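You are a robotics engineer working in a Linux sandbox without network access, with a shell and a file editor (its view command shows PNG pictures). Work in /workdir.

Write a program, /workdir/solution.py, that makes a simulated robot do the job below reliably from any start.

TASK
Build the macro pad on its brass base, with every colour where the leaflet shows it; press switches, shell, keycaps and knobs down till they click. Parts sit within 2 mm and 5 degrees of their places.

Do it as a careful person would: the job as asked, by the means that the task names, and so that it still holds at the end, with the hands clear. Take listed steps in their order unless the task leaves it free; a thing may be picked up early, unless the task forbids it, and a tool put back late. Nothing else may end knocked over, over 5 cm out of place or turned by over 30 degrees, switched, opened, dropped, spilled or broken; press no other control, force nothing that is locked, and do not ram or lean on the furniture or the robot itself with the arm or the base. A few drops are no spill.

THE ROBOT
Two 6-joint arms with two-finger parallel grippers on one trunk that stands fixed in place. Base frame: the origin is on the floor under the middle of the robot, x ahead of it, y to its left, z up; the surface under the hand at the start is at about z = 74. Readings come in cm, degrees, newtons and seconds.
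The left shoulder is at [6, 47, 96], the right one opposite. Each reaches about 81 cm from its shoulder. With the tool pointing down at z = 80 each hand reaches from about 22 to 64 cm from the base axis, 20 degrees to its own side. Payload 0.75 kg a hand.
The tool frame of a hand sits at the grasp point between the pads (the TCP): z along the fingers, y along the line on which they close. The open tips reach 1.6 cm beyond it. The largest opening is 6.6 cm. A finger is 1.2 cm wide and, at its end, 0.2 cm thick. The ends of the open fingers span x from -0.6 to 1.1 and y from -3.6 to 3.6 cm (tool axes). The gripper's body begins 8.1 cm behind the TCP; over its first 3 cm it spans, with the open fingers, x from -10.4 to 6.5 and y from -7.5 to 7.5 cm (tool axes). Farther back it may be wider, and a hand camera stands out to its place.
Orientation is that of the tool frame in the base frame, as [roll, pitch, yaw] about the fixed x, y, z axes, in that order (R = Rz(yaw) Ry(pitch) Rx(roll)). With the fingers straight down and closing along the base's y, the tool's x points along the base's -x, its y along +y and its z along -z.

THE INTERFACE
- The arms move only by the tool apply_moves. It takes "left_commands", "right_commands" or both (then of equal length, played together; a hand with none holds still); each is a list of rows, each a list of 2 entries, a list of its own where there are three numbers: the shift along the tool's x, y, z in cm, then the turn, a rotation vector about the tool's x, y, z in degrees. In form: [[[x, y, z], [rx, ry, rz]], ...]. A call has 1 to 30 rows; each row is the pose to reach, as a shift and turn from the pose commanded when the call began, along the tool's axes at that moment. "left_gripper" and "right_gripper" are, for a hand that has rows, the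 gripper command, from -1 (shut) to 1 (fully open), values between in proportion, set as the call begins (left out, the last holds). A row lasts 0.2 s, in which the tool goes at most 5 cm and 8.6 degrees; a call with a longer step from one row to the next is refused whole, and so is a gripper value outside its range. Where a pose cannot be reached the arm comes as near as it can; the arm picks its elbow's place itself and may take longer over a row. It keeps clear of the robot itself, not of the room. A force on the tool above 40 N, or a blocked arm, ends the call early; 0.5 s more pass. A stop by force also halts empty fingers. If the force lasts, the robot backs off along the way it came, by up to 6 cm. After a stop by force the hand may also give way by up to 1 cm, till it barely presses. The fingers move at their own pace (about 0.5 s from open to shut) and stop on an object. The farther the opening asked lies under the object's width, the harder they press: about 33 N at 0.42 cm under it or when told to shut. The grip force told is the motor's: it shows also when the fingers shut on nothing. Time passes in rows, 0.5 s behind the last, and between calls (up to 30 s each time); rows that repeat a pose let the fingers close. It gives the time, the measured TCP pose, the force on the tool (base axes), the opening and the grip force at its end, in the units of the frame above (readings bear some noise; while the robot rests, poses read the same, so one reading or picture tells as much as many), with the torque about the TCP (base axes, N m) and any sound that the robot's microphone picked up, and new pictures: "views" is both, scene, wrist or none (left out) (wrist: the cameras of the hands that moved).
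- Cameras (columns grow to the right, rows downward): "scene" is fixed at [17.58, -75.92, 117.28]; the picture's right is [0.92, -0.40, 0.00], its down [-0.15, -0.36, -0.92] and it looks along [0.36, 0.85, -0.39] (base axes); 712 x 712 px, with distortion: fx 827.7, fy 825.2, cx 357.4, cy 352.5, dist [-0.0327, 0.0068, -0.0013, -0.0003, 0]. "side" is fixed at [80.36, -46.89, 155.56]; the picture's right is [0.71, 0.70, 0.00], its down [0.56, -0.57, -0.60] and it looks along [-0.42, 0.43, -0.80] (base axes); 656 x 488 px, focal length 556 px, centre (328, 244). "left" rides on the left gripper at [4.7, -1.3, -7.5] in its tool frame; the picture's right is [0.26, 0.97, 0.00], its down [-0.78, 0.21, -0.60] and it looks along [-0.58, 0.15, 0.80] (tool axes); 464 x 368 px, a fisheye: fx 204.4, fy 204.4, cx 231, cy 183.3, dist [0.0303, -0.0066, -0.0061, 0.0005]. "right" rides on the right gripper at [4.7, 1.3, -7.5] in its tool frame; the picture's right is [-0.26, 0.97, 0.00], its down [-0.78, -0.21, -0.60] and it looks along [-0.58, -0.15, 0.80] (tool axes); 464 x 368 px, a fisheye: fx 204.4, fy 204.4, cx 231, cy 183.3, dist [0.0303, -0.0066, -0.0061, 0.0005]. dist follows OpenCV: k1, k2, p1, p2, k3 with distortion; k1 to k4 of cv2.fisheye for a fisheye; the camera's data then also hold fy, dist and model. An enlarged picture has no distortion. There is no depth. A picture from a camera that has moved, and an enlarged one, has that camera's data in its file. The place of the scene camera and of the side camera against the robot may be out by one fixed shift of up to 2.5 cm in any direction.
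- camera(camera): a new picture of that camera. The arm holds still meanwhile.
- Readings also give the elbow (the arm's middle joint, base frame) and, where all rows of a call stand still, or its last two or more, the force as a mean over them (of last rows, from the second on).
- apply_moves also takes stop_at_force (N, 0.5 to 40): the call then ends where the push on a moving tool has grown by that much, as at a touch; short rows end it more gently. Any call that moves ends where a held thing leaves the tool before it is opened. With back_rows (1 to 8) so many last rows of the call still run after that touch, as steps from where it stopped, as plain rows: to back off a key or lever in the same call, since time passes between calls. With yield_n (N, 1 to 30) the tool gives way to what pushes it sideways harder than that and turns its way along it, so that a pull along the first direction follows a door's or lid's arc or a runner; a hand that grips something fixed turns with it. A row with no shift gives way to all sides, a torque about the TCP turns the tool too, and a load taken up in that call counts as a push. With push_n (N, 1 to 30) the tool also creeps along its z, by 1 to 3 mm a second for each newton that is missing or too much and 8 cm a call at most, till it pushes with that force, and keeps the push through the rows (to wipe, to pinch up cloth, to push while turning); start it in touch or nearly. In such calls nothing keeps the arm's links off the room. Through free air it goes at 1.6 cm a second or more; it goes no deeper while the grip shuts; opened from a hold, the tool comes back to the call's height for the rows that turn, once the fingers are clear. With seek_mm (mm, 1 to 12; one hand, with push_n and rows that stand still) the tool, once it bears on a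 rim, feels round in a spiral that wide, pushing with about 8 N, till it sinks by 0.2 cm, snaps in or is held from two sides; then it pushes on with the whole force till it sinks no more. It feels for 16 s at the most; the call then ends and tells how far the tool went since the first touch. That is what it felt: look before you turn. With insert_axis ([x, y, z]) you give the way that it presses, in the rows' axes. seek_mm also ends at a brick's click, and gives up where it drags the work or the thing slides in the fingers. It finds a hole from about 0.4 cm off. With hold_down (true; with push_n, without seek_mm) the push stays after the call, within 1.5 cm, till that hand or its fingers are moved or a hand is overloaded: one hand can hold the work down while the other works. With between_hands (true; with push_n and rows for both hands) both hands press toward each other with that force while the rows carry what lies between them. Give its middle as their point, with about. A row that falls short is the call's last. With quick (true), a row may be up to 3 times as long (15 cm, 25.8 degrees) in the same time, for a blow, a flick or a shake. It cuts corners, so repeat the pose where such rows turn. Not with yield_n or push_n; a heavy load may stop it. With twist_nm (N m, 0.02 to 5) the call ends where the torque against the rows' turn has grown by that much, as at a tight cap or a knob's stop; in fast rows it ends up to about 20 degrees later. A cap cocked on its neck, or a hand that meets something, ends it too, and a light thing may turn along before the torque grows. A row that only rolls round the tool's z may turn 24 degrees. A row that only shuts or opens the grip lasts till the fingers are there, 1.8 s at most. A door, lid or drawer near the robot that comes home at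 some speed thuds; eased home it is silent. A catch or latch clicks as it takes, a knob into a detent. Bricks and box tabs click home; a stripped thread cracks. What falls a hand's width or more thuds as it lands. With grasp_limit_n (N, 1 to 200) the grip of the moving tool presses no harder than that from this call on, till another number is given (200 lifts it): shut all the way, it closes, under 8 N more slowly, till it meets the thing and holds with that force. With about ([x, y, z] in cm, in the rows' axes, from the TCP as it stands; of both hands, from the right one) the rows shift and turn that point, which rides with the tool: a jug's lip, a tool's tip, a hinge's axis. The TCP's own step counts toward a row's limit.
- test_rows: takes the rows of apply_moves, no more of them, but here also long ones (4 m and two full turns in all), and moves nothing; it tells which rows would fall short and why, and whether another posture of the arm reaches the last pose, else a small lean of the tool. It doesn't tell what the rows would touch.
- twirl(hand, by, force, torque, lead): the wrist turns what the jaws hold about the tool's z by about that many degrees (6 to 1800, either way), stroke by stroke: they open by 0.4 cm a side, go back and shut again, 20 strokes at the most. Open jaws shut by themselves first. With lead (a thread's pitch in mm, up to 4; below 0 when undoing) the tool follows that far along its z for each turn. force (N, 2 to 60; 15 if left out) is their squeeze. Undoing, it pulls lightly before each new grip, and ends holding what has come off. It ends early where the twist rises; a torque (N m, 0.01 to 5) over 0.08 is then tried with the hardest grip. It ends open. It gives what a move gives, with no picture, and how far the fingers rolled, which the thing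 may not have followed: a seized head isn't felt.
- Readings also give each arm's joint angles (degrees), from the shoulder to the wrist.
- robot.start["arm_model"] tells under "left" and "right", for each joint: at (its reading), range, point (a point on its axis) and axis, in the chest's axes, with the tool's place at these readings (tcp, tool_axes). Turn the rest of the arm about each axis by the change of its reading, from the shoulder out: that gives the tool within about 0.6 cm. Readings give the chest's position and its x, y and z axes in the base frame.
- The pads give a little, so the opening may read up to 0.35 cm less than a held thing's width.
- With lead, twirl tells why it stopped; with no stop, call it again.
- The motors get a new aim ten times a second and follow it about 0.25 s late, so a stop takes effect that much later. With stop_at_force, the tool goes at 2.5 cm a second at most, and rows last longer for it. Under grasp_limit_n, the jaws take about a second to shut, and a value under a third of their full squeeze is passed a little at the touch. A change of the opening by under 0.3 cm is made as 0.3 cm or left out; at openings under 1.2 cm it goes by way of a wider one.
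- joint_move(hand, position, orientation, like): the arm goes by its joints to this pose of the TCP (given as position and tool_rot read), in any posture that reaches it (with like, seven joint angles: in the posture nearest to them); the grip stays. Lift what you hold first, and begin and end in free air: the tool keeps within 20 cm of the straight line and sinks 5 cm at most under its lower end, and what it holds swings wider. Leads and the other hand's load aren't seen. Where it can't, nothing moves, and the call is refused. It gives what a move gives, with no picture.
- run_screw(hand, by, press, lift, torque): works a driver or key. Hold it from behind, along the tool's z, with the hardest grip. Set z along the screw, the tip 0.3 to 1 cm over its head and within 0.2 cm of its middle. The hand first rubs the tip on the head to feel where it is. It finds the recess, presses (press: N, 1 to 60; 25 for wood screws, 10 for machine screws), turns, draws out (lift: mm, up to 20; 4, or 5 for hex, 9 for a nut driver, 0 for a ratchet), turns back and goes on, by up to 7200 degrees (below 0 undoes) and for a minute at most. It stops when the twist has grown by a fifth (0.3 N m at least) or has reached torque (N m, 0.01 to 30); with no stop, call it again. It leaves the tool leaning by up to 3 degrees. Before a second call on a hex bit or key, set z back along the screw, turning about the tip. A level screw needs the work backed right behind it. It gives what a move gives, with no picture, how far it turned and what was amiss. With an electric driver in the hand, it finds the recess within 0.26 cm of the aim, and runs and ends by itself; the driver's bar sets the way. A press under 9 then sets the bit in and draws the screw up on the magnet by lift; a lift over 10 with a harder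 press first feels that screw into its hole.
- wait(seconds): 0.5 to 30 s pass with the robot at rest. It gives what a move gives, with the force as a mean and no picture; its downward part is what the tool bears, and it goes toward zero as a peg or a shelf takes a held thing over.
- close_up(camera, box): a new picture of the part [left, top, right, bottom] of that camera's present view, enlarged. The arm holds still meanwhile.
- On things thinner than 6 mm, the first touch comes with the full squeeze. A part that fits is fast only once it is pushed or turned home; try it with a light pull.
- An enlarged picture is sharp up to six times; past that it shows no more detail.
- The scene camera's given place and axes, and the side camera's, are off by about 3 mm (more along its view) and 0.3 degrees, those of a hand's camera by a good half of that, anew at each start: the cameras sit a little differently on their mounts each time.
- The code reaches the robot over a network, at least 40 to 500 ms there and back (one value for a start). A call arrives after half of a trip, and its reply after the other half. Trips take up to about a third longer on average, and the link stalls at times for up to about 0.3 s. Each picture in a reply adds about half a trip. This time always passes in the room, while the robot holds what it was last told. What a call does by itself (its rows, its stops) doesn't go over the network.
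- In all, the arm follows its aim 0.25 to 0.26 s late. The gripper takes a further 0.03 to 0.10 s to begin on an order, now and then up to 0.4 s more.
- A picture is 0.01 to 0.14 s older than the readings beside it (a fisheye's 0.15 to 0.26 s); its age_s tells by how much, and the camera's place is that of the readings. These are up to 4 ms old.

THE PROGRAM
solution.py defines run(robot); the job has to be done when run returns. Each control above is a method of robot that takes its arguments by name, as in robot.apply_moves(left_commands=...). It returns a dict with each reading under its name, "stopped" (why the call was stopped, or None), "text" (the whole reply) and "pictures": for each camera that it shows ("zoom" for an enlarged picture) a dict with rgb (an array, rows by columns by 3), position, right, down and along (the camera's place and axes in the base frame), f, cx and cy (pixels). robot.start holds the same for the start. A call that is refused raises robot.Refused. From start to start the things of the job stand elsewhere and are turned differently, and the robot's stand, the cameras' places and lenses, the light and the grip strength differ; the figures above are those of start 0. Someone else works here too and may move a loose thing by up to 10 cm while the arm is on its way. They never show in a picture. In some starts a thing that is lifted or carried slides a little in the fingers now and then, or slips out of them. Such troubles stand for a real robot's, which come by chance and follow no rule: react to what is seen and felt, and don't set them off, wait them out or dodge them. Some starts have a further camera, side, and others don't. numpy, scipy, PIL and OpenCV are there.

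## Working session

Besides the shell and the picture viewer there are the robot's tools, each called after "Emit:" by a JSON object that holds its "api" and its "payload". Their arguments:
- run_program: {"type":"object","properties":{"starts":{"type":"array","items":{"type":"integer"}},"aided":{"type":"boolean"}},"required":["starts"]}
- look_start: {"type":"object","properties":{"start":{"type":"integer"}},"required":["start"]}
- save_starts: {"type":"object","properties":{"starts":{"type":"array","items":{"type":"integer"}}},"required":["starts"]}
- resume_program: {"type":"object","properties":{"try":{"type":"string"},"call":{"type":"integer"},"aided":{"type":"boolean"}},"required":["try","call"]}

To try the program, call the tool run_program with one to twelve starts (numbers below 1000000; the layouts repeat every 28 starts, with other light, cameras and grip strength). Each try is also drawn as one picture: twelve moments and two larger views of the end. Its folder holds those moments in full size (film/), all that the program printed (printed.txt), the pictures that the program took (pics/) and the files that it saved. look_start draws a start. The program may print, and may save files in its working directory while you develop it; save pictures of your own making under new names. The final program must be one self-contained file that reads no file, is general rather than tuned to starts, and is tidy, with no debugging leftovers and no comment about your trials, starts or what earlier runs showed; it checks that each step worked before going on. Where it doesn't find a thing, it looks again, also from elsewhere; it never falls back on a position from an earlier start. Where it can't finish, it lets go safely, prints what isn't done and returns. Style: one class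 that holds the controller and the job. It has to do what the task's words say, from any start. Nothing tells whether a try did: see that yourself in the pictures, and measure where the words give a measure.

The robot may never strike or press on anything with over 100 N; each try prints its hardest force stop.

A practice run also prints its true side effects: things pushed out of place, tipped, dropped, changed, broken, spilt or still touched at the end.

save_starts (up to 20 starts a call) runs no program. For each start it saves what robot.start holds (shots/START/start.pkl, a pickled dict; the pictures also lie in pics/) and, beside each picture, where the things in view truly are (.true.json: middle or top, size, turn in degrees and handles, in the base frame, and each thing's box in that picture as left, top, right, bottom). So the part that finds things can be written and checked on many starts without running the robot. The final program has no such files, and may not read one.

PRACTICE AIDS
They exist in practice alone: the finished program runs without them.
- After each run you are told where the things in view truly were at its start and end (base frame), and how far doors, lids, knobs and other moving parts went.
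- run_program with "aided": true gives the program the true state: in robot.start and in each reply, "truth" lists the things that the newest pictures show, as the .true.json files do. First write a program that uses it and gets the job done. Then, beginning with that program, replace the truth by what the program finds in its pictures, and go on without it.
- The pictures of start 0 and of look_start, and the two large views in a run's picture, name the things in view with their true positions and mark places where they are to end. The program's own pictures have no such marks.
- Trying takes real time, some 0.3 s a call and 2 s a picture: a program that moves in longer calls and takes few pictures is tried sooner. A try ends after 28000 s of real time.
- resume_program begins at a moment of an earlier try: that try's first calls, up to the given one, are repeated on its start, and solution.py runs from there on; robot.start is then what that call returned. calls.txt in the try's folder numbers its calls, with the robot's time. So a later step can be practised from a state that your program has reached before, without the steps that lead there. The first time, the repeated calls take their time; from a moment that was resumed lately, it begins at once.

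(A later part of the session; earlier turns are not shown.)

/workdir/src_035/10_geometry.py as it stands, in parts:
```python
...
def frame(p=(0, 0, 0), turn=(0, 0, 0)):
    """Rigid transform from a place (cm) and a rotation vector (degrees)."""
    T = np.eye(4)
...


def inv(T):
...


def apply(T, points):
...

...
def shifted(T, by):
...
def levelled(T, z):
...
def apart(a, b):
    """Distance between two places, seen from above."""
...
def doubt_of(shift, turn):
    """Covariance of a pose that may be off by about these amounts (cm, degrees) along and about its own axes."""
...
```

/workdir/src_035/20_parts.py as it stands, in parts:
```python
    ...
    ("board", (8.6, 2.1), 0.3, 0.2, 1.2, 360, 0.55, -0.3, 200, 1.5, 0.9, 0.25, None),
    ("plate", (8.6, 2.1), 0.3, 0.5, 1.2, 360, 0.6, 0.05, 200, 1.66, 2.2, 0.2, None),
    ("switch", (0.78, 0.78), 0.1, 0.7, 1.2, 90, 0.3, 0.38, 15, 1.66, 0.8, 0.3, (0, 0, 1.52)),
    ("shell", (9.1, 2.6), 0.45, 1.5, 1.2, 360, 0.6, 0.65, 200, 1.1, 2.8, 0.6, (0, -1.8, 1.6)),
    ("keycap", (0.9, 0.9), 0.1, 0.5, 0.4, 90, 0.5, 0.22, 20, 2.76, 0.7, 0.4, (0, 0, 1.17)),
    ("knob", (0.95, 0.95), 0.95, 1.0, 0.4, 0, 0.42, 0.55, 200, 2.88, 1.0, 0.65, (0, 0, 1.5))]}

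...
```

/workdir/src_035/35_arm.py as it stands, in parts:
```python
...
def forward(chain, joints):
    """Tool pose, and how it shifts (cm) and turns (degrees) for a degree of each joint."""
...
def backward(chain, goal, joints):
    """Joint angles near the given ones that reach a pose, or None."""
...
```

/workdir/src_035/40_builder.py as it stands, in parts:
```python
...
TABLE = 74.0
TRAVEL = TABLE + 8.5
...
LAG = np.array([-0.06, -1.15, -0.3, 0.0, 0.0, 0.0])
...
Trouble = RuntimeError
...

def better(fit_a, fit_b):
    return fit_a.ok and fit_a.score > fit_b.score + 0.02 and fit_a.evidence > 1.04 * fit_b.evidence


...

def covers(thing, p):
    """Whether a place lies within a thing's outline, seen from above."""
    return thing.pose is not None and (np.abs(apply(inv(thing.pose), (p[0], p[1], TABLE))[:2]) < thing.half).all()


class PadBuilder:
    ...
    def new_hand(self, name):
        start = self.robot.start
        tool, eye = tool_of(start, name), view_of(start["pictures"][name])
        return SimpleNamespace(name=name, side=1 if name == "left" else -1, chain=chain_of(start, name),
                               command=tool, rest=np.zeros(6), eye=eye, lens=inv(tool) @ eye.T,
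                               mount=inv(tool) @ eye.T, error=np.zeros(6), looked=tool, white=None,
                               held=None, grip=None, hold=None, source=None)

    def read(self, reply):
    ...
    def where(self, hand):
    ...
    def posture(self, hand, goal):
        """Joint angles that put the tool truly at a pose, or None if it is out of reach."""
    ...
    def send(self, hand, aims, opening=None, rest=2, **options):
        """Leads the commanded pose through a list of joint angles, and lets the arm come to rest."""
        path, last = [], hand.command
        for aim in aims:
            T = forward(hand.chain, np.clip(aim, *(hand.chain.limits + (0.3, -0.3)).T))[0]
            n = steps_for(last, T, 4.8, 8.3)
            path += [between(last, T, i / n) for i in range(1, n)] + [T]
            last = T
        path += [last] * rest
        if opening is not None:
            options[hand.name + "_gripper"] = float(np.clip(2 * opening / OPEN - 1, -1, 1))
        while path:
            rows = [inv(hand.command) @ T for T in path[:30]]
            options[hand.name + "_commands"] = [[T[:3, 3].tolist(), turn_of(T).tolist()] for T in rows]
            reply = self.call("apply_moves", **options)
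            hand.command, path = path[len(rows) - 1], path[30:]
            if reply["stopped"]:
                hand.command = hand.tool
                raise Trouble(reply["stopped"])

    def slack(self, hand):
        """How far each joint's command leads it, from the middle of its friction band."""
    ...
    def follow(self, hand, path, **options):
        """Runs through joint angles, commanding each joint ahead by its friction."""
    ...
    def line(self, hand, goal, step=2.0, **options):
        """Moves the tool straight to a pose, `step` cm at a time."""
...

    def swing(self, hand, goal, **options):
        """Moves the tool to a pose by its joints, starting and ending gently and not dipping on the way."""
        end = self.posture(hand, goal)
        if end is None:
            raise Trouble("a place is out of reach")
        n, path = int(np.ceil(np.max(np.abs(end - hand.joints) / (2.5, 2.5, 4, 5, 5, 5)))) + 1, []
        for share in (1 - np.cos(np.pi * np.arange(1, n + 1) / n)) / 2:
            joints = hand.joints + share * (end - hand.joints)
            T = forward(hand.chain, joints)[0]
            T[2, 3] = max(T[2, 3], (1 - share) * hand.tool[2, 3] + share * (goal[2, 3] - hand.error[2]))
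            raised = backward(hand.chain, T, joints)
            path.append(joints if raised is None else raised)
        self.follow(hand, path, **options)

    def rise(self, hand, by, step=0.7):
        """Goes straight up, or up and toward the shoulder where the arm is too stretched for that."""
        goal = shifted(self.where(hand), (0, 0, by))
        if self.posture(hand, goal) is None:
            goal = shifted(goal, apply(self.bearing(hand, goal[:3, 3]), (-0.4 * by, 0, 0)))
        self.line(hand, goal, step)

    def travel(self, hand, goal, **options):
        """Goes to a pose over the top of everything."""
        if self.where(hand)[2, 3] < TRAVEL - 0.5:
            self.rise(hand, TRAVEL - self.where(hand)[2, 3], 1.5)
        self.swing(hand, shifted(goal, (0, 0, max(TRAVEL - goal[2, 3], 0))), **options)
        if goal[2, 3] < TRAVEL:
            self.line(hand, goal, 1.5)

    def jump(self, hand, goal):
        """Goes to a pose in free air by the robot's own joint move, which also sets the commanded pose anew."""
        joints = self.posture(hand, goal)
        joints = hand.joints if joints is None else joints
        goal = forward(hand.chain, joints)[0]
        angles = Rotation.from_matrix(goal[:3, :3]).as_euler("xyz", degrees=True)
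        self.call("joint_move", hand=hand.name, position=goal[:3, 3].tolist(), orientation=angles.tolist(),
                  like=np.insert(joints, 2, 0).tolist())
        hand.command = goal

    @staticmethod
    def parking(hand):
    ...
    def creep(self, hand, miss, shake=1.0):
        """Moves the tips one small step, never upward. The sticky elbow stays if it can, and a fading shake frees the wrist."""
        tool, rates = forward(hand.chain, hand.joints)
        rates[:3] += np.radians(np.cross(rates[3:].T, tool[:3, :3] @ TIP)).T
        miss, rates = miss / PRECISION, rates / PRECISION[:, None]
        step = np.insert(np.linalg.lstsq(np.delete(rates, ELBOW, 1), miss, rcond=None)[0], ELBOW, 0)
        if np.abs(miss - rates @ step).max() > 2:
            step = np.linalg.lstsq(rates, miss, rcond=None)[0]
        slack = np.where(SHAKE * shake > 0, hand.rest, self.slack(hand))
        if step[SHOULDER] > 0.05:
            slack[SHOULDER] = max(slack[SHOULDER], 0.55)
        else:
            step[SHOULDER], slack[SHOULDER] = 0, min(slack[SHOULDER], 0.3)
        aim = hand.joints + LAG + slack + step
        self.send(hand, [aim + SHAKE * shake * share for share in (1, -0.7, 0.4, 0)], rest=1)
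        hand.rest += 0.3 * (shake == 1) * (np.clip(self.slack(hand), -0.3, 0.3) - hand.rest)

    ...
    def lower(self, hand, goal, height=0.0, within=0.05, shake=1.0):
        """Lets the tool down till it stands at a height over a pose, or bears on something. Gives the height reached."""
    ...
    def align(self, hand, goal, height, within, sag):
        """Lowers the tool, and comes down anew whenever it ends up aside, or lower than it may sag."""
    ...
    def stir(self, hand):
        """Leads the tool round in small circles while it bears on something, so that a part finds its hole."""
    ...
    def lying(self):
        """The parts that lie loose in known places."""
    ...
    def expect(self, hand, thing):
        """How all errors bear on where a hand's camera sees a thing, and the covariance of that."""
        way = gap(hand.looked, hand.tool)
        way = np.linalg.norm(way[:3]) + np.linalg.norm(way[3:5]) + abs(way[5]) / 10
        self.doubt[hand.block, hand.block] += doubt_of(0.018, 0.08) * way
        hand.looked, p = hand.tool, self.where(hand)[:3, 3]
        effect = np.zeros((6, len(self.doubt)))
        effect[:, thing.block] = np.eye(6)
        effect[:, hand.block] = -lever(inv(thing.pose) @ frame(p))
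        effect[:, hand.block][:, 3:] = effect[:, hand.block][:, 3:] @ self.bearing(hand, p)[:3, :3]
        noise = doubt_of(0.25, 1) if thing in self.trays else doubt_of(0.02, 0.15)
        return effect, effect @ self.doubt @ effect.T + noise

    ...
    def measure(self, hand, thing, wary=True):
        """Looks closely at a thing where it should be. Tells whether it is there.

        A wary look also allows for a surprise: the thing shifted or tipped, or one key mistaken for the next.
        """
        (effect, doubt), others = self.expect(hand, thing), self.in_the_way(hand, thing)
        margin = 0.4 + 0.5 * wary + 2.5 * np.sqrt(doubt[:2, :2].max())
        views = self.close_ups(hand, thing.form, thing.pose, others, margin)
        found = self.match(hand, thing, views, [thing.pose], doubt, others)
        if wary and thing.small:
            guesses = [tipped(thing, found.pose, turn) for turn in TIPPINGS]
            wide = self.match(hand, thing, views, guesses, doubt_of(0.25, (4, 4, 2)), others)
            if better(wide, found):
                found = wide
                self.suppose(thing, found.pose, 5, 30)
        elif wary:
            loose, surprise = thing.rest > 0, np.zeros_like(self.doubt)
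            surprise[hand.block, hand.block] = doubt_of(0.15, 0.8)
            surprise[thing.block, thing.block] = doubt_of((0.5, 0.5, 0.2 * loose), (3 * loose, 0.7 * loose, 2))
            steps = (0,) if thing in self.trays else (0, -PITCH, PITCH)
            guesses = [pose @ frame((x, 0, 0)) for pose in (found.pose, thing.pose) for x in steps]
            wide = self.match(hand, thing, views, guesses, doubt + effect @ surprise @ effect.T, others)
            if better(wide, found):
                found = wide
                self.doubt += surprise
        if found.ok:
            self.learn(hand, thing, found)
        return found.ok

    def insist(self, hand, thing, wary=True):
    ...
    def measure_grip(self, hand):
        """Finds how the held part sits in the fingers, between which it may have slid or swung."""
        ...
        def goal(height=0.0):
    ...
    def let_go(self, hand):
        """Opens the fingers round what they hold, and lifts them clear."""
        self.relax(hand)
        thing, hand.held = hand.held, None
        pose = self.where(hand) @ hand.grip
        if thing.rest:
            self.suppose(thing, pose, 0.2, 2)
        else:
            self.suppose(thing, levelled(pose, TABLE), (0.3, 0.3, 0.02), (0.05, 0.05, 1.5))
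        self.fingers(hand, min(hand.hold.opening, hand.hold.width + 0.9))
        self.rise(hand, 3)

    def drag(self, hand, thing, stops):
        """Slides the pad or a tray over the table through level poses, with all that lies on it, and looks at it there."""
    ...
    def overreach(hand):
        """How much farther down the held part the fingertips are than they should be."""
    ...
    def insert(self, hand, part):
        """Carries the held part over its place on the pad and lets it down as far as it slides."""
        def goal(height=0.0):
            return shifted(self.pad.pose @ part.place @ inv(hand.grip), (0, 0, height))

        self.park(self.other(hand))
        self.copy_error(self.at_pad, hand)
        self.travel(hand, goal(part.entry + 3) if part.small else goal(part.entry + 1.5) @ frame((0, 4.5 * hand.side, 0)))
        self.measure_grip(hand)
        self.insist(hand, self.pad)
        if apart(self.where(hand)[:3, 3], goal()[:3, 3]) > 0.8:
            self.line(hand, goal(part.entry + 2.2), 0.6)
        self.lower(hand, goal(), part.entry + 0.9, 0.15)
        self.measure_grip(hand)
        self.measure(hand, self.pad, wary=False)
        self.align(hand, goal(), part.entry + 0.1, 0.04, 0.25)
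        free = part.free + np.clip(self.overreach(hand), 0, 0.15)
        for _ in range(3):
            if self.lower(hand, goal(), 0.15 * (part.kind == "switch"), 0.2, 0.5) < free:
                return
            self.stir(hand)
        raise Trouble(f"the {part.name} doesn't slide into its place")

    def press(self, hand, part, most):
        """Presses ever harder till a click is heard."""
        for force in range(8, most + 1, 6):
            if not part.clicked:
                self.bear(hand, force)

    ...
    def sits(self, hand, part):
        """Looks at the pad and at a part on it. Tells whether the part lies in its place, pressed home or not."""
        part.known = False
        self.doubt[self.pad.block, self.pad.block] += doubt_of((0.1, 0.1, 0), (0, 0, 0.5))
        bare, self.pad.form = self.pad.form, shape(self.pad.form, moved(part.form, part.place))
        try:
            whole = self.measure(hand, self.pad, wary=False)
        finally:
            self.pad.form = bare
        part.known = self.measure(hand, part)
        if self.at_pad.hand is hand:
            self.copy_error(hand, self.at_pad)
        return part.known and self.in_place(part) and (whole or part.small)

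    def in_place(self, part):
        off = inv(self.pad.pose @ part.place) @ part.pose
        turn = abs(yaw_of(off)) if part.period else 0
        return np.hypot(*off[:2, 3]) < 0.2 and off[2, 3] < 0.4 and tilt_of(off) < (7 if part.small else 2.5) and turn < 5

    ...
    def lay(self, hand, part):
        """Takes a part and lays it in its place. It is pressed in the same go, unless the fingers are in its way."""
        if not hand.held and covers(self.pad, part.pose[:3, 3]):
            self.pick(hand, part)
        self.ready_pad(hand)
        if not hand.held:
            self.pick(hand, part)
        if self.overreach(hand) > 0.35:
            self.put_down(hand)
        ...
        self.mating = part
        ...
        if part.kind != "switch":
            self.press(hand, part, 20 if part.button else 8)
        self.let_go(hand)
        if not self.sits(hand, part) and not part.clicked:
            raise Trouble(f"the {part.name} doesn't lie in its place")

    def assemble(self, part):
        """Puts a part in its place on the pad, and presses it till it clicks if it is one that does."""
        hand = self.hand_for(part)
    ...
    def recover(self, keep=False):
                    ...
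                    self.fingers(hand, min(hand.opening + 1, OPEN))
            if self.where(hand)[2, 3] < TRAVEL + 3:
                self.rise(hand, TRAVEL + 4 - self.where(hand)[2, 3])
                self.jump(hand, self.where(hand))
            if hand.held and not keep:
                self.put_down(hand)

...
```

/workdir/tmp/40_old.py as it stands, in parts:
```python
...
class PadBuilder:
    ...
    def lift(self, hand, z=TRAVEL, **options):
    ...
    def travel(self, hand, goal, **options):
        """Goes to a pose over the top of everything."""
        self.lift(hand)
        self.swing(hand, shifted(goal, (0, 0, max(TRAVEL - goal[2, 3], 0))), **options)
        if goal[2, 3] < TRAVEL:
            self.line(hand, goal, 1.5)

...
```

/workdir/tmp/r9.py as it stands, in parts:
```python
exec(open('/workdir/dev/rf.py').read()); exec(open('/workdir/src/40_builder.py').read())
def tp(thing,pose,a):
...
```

```bash
cd /workdir
python3 - <<'E'
import re
p='/workdir/src/40_builder.py'; s=open(p).read()
def rep(a,b,n=1):
    global s
    assert s.count(a)==n,(a,s.count(a))
    s=s.replace(a,b)
# resync after stops
rep('''                hand.command = hand.tool
                raise Trouble''','''                hand.command, hand.adrift = hand.tool, True
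                raise Trouble''')
rep('''held=None, grip=None, hold=None, source=None)''','''adrift=True, held=None, grip=None, hold=None, source=None)''')
rep('''        goal = forward(hand.chain, joints)[0]
        angles''','''        goal = forward(hand.chain, joints + LAG)[0]
        angles''')
rep('''        hand.command = goal

''','''        hand.command, hand.adrift = goal, False

''')
rep('''        hand.rest += 0.3 * (shake == 1) * (np.clip(self.slack(hand), -0.3, 0.3) - hand.rest)''',
    '''        hand.rest += 0.3 * (shake == 1) * np.clip(self.slack(hand) - hand.rest, -0.35, 0.35)''')
# low carry
a=s.index('    def swing(self'); b=s.index('    def rise(self')
s=s[:a]+'''    def lowest(self, hand, tool):
        """The least height at which the tool may pass a place. A part is carried low, so that it can't fall far."""
        if not hand.held:
            return TRAVEL
        points = apply(tool @ hand.grip, hand.held.form.edges[::7, :3])
        tops = [apply(thing.pose, (0, 0, thing.top))[2] for thing in (self.pad, *self.trays, *self.lying())
                if covers(thing, points, 2.5).any()]
        return max(tops + [TABLE + 1.2]) + 1.2 + tool[2, 3] - points[:, 2].min()

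    def swing(self, hand, goal, **options):
        """Moves the tool to a pose by its joints, starting and ending gently and not dipping on the way."""
        end = self.posture(hand, goal)
        if end is None:
            raise Trouble("a place is out of reach")
        n = int(np.ceil(np.max(np.abs(end - hand.joints) / (2.5, 2.5, 4, 5, 5, 5)))) + 1
        shares = (1 - np.cos(np.pi * np.arange(n + 1) / n)) / 2
        path = [hand.joints + share * (end - hand.joints) for share in shares]
        poses = np.array([forward(hand.chain, joints)[0] for joints in path])
        places = poses[:, :3, 3]
        if hand.held:
            least = [places[0, 2], *(self.lowest(hand, T) - hand.error[2] for T in poses[1:-1]), places[-1, 2]]
            places[1:-1, 2] = (least - 0.5 * np.linalg.norm(places[1:-1, None, :2] - places[:, :2], axis=2)).max(1)
        else:
            places[:, 2] = np.maximum(places[:, 2], np.interp(shares, (0, 1), places[[0, -1], 2]))
        exact = [backward(hand.chain, T, joints) for T, joints in zip(poses, path)]
        self.follow(hand, [rough if joints is None else joints for joints, rough in zip(exact, path)][1:], **options)

'''+s[b:]
a=s.index('    def travel(self'); b=s.index('    def jump(self')
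s=s[:a]+'''    def lift(self, hand):
        """Rises clear of everything round the tool."""
        short = self.lowest(hand, self.where(hand)) - self.where(hand)[2, 3]
        if short > 0.4:
            self.rise(hand, short, 1.5)

    def travel(self, hand, goal, **options):
        """Goes to a pose over the top of everything."""
        self.lift(hand)
        extra = max(self.lowest(hand, goal) - goal[2, 3], 0)
        self.swing(hand, shifted(goal, (0, 0, extra)), **options)
        if extra > 0.6:
            self.line(hand, goal, 1.5)

'''+s[b:]
rep('''def covers(thing, p):
    """Whether a place lies within a thing's outline, seen from above."""
    return thing.pose is not None and (np.abs(apply(inv(thing.pose), (p[0], p[1], TABLE))[:2]) < thing.half).all()
''','''def covers(thing, places, margin=0.0):
    """Whether places lie within a margin of a thing's outline, seen from above."""
    if thing.pose is None:
        return np.False_
    return (np.abs(apply(inv(levelled(thing.pose, 0)), places)[..., :2]) < np.add(thing.half, margin)).all(-1)
''')
rep('''            if self.where(hand)[2, 3] < TRAVEL + 3:
                self.rise(hand, TRAVEL + 4 - self.where(hand)[2, 3])
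                self.jump(hand, self.where(hand))
''','''            self.lift(hand)
            if hand.adrift:
                self.jump(hand, self.where(hand))
''')
rep('''        self.rise(hand, 3)
        self.measure_grip(hand)
''','''        self.lift(hand)
        self.measure_grip(hand)
''')
# weak partial look, stricter surprise
rep('''        noise = doubt_of(0.25, 1) if thing in self.trays else doubt_of(0.02, 0.15)
''','''        glimpse = hand.held is not None and not hand.held.small
        noise = doubt_of(0.25, 1) if thing in self.trays else doubt_of(0.08, 0.6) if glimpse else doubt_of(0.02, 0.15)
''')
rep('''def better(fit_a, fit_b):
    return fit_a.ok and fit_a.score > fit_b.score + 0.02 and fit_a.evidence > 1.04 * fit_b.evidence
''','''def better(fit_a, fit_b, factor):
    return fit_a.ok and fit_a.score > fit_b.score + 0.02 and (fit_a.evidence > factor * fit_b.evidence or not fit_b.ok)
''')
rep('''            if better(wide, found):
                found = wide
                self.suppose''','''            if better(wide, found, 1.04):
                found = wide
                self.suppose''')
rep('''            if better(wide, found):
                found = wide
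                self.doubt''','''            if better(wide, found, 1.15):
                found = wide
                self.doubt''')
# insertion
a=s.index('        self.travel(hand, goal(part.entry + 3)'); b=s.index('    def press(self')
s=s[:a]+'''        self.travel(hand, goal(part.entry + 2.3) if part.small else goal(3.7) @ frame((0, 4.5 * hand.side, 0)))
        self.measure_grip(hand)
        self.insist(hand, self.pad)
        if apart(self.where(hand)[:3, 3], goal()[:3, 3]) > 0.8:
            self.line(hand, goal(4.5), 0.6)
        if not part.small:
            self.align(hand, goal(), 3.0, 0.1, 0.5)
        self.lower(hand, goal(), part.entry + 0.9, 0.12)
        self.measure_grip(hand)
        self.measure(hand, self.pad, wary=False)
        self.align(hand, goal(), part.entry + 0.1, 0.04, 0.25)
        for stirred in (False, True):
            if stirred:
                self.stir(hand)
                self.measure_grip(hand)
            height = self.lower(hand, goal(), 0.15 * (part.kind == "switch"), 0.2, 0.5)
            if height < part.free + np.clip(self.overreach(hand), 0, 0.15):
                return
        raise Trouble(f"the {part.name} doesn't slide into its place")

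'''+s[b:]
rep('''            self.press(hand, part, 20 if part.button else 8)
        self.let_go(hand)
''','''            self.press(hand, part, 20 if part.button else 8)
            if part.button and not part.clicked:
                self.measure_grip(hand)
                if not self.in_place(part, self.where(hand) @ hand.grip):
                    raise Trouble(f"the {part.name} doesn't go down")
        self.let_go(hand)
''')
rep('''self.in_place(part) and''','''self.in_place(part, part.pose) and''')
rep('''    def in_place(self, part):
        off = inv(self.pad.pose @ part.place) @ part.pose
''','''    def in_place(self, part, pose):
        off = inv(self.pad.pose @ part.place) @ pose
''')
open(p,'w').write(s)
p='/workdir/src/20_parts.py'; s=open(p).read()
rep('0.05, 200, 1.66, 2.2, 0.2, None','0.05, 200, 1.66, 0.85, 0.2, None')
rep('0.65, 200, 1.1, 2.8, 0.6,','0.65, 200, 1.1, 2.8, 0.45,')
rep('0.22, 20, 2.76, 0.7, 0.4,','0.22, 20, 2.76, 0.7, 0.25,')
rep('0.55, 200, 2.88, 1.0, 0.65,','0.55, 200, 2.88, 1.0, 0.3,')
open(p,'w').write(s)
E
grep -n "goal(3.7)" src/40_builder.py
```

```text
729:        self.travel(hand, goal(part.entry + 2.3) if part.small else goal(3.7) @ frame((0, 4.5 * hand.side, 0)))
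```

```bash
cd /workdir && wc -l src/*.py && cat build.sh
```

```text
   10 src/00_head.py
  184 src/10_geometry.py
  138 src/20_parts.py
  273 src/30_vision.py
   71 src/35_arm.py
  905 src/40_builder.py
    2 src/50_run.py
 1583 total
#!/bin/bash
# build.sh [extra files] -> solution.py
cd /workdir; for f in src/[0-4]*.py; do cat $f | sed -e :a -e '/^\n*$/{$d;N;ba' -e '}'; echo; echo; done > solution.py; cat "$@" >> solution.py; python3 -m py_compile solution.py
```

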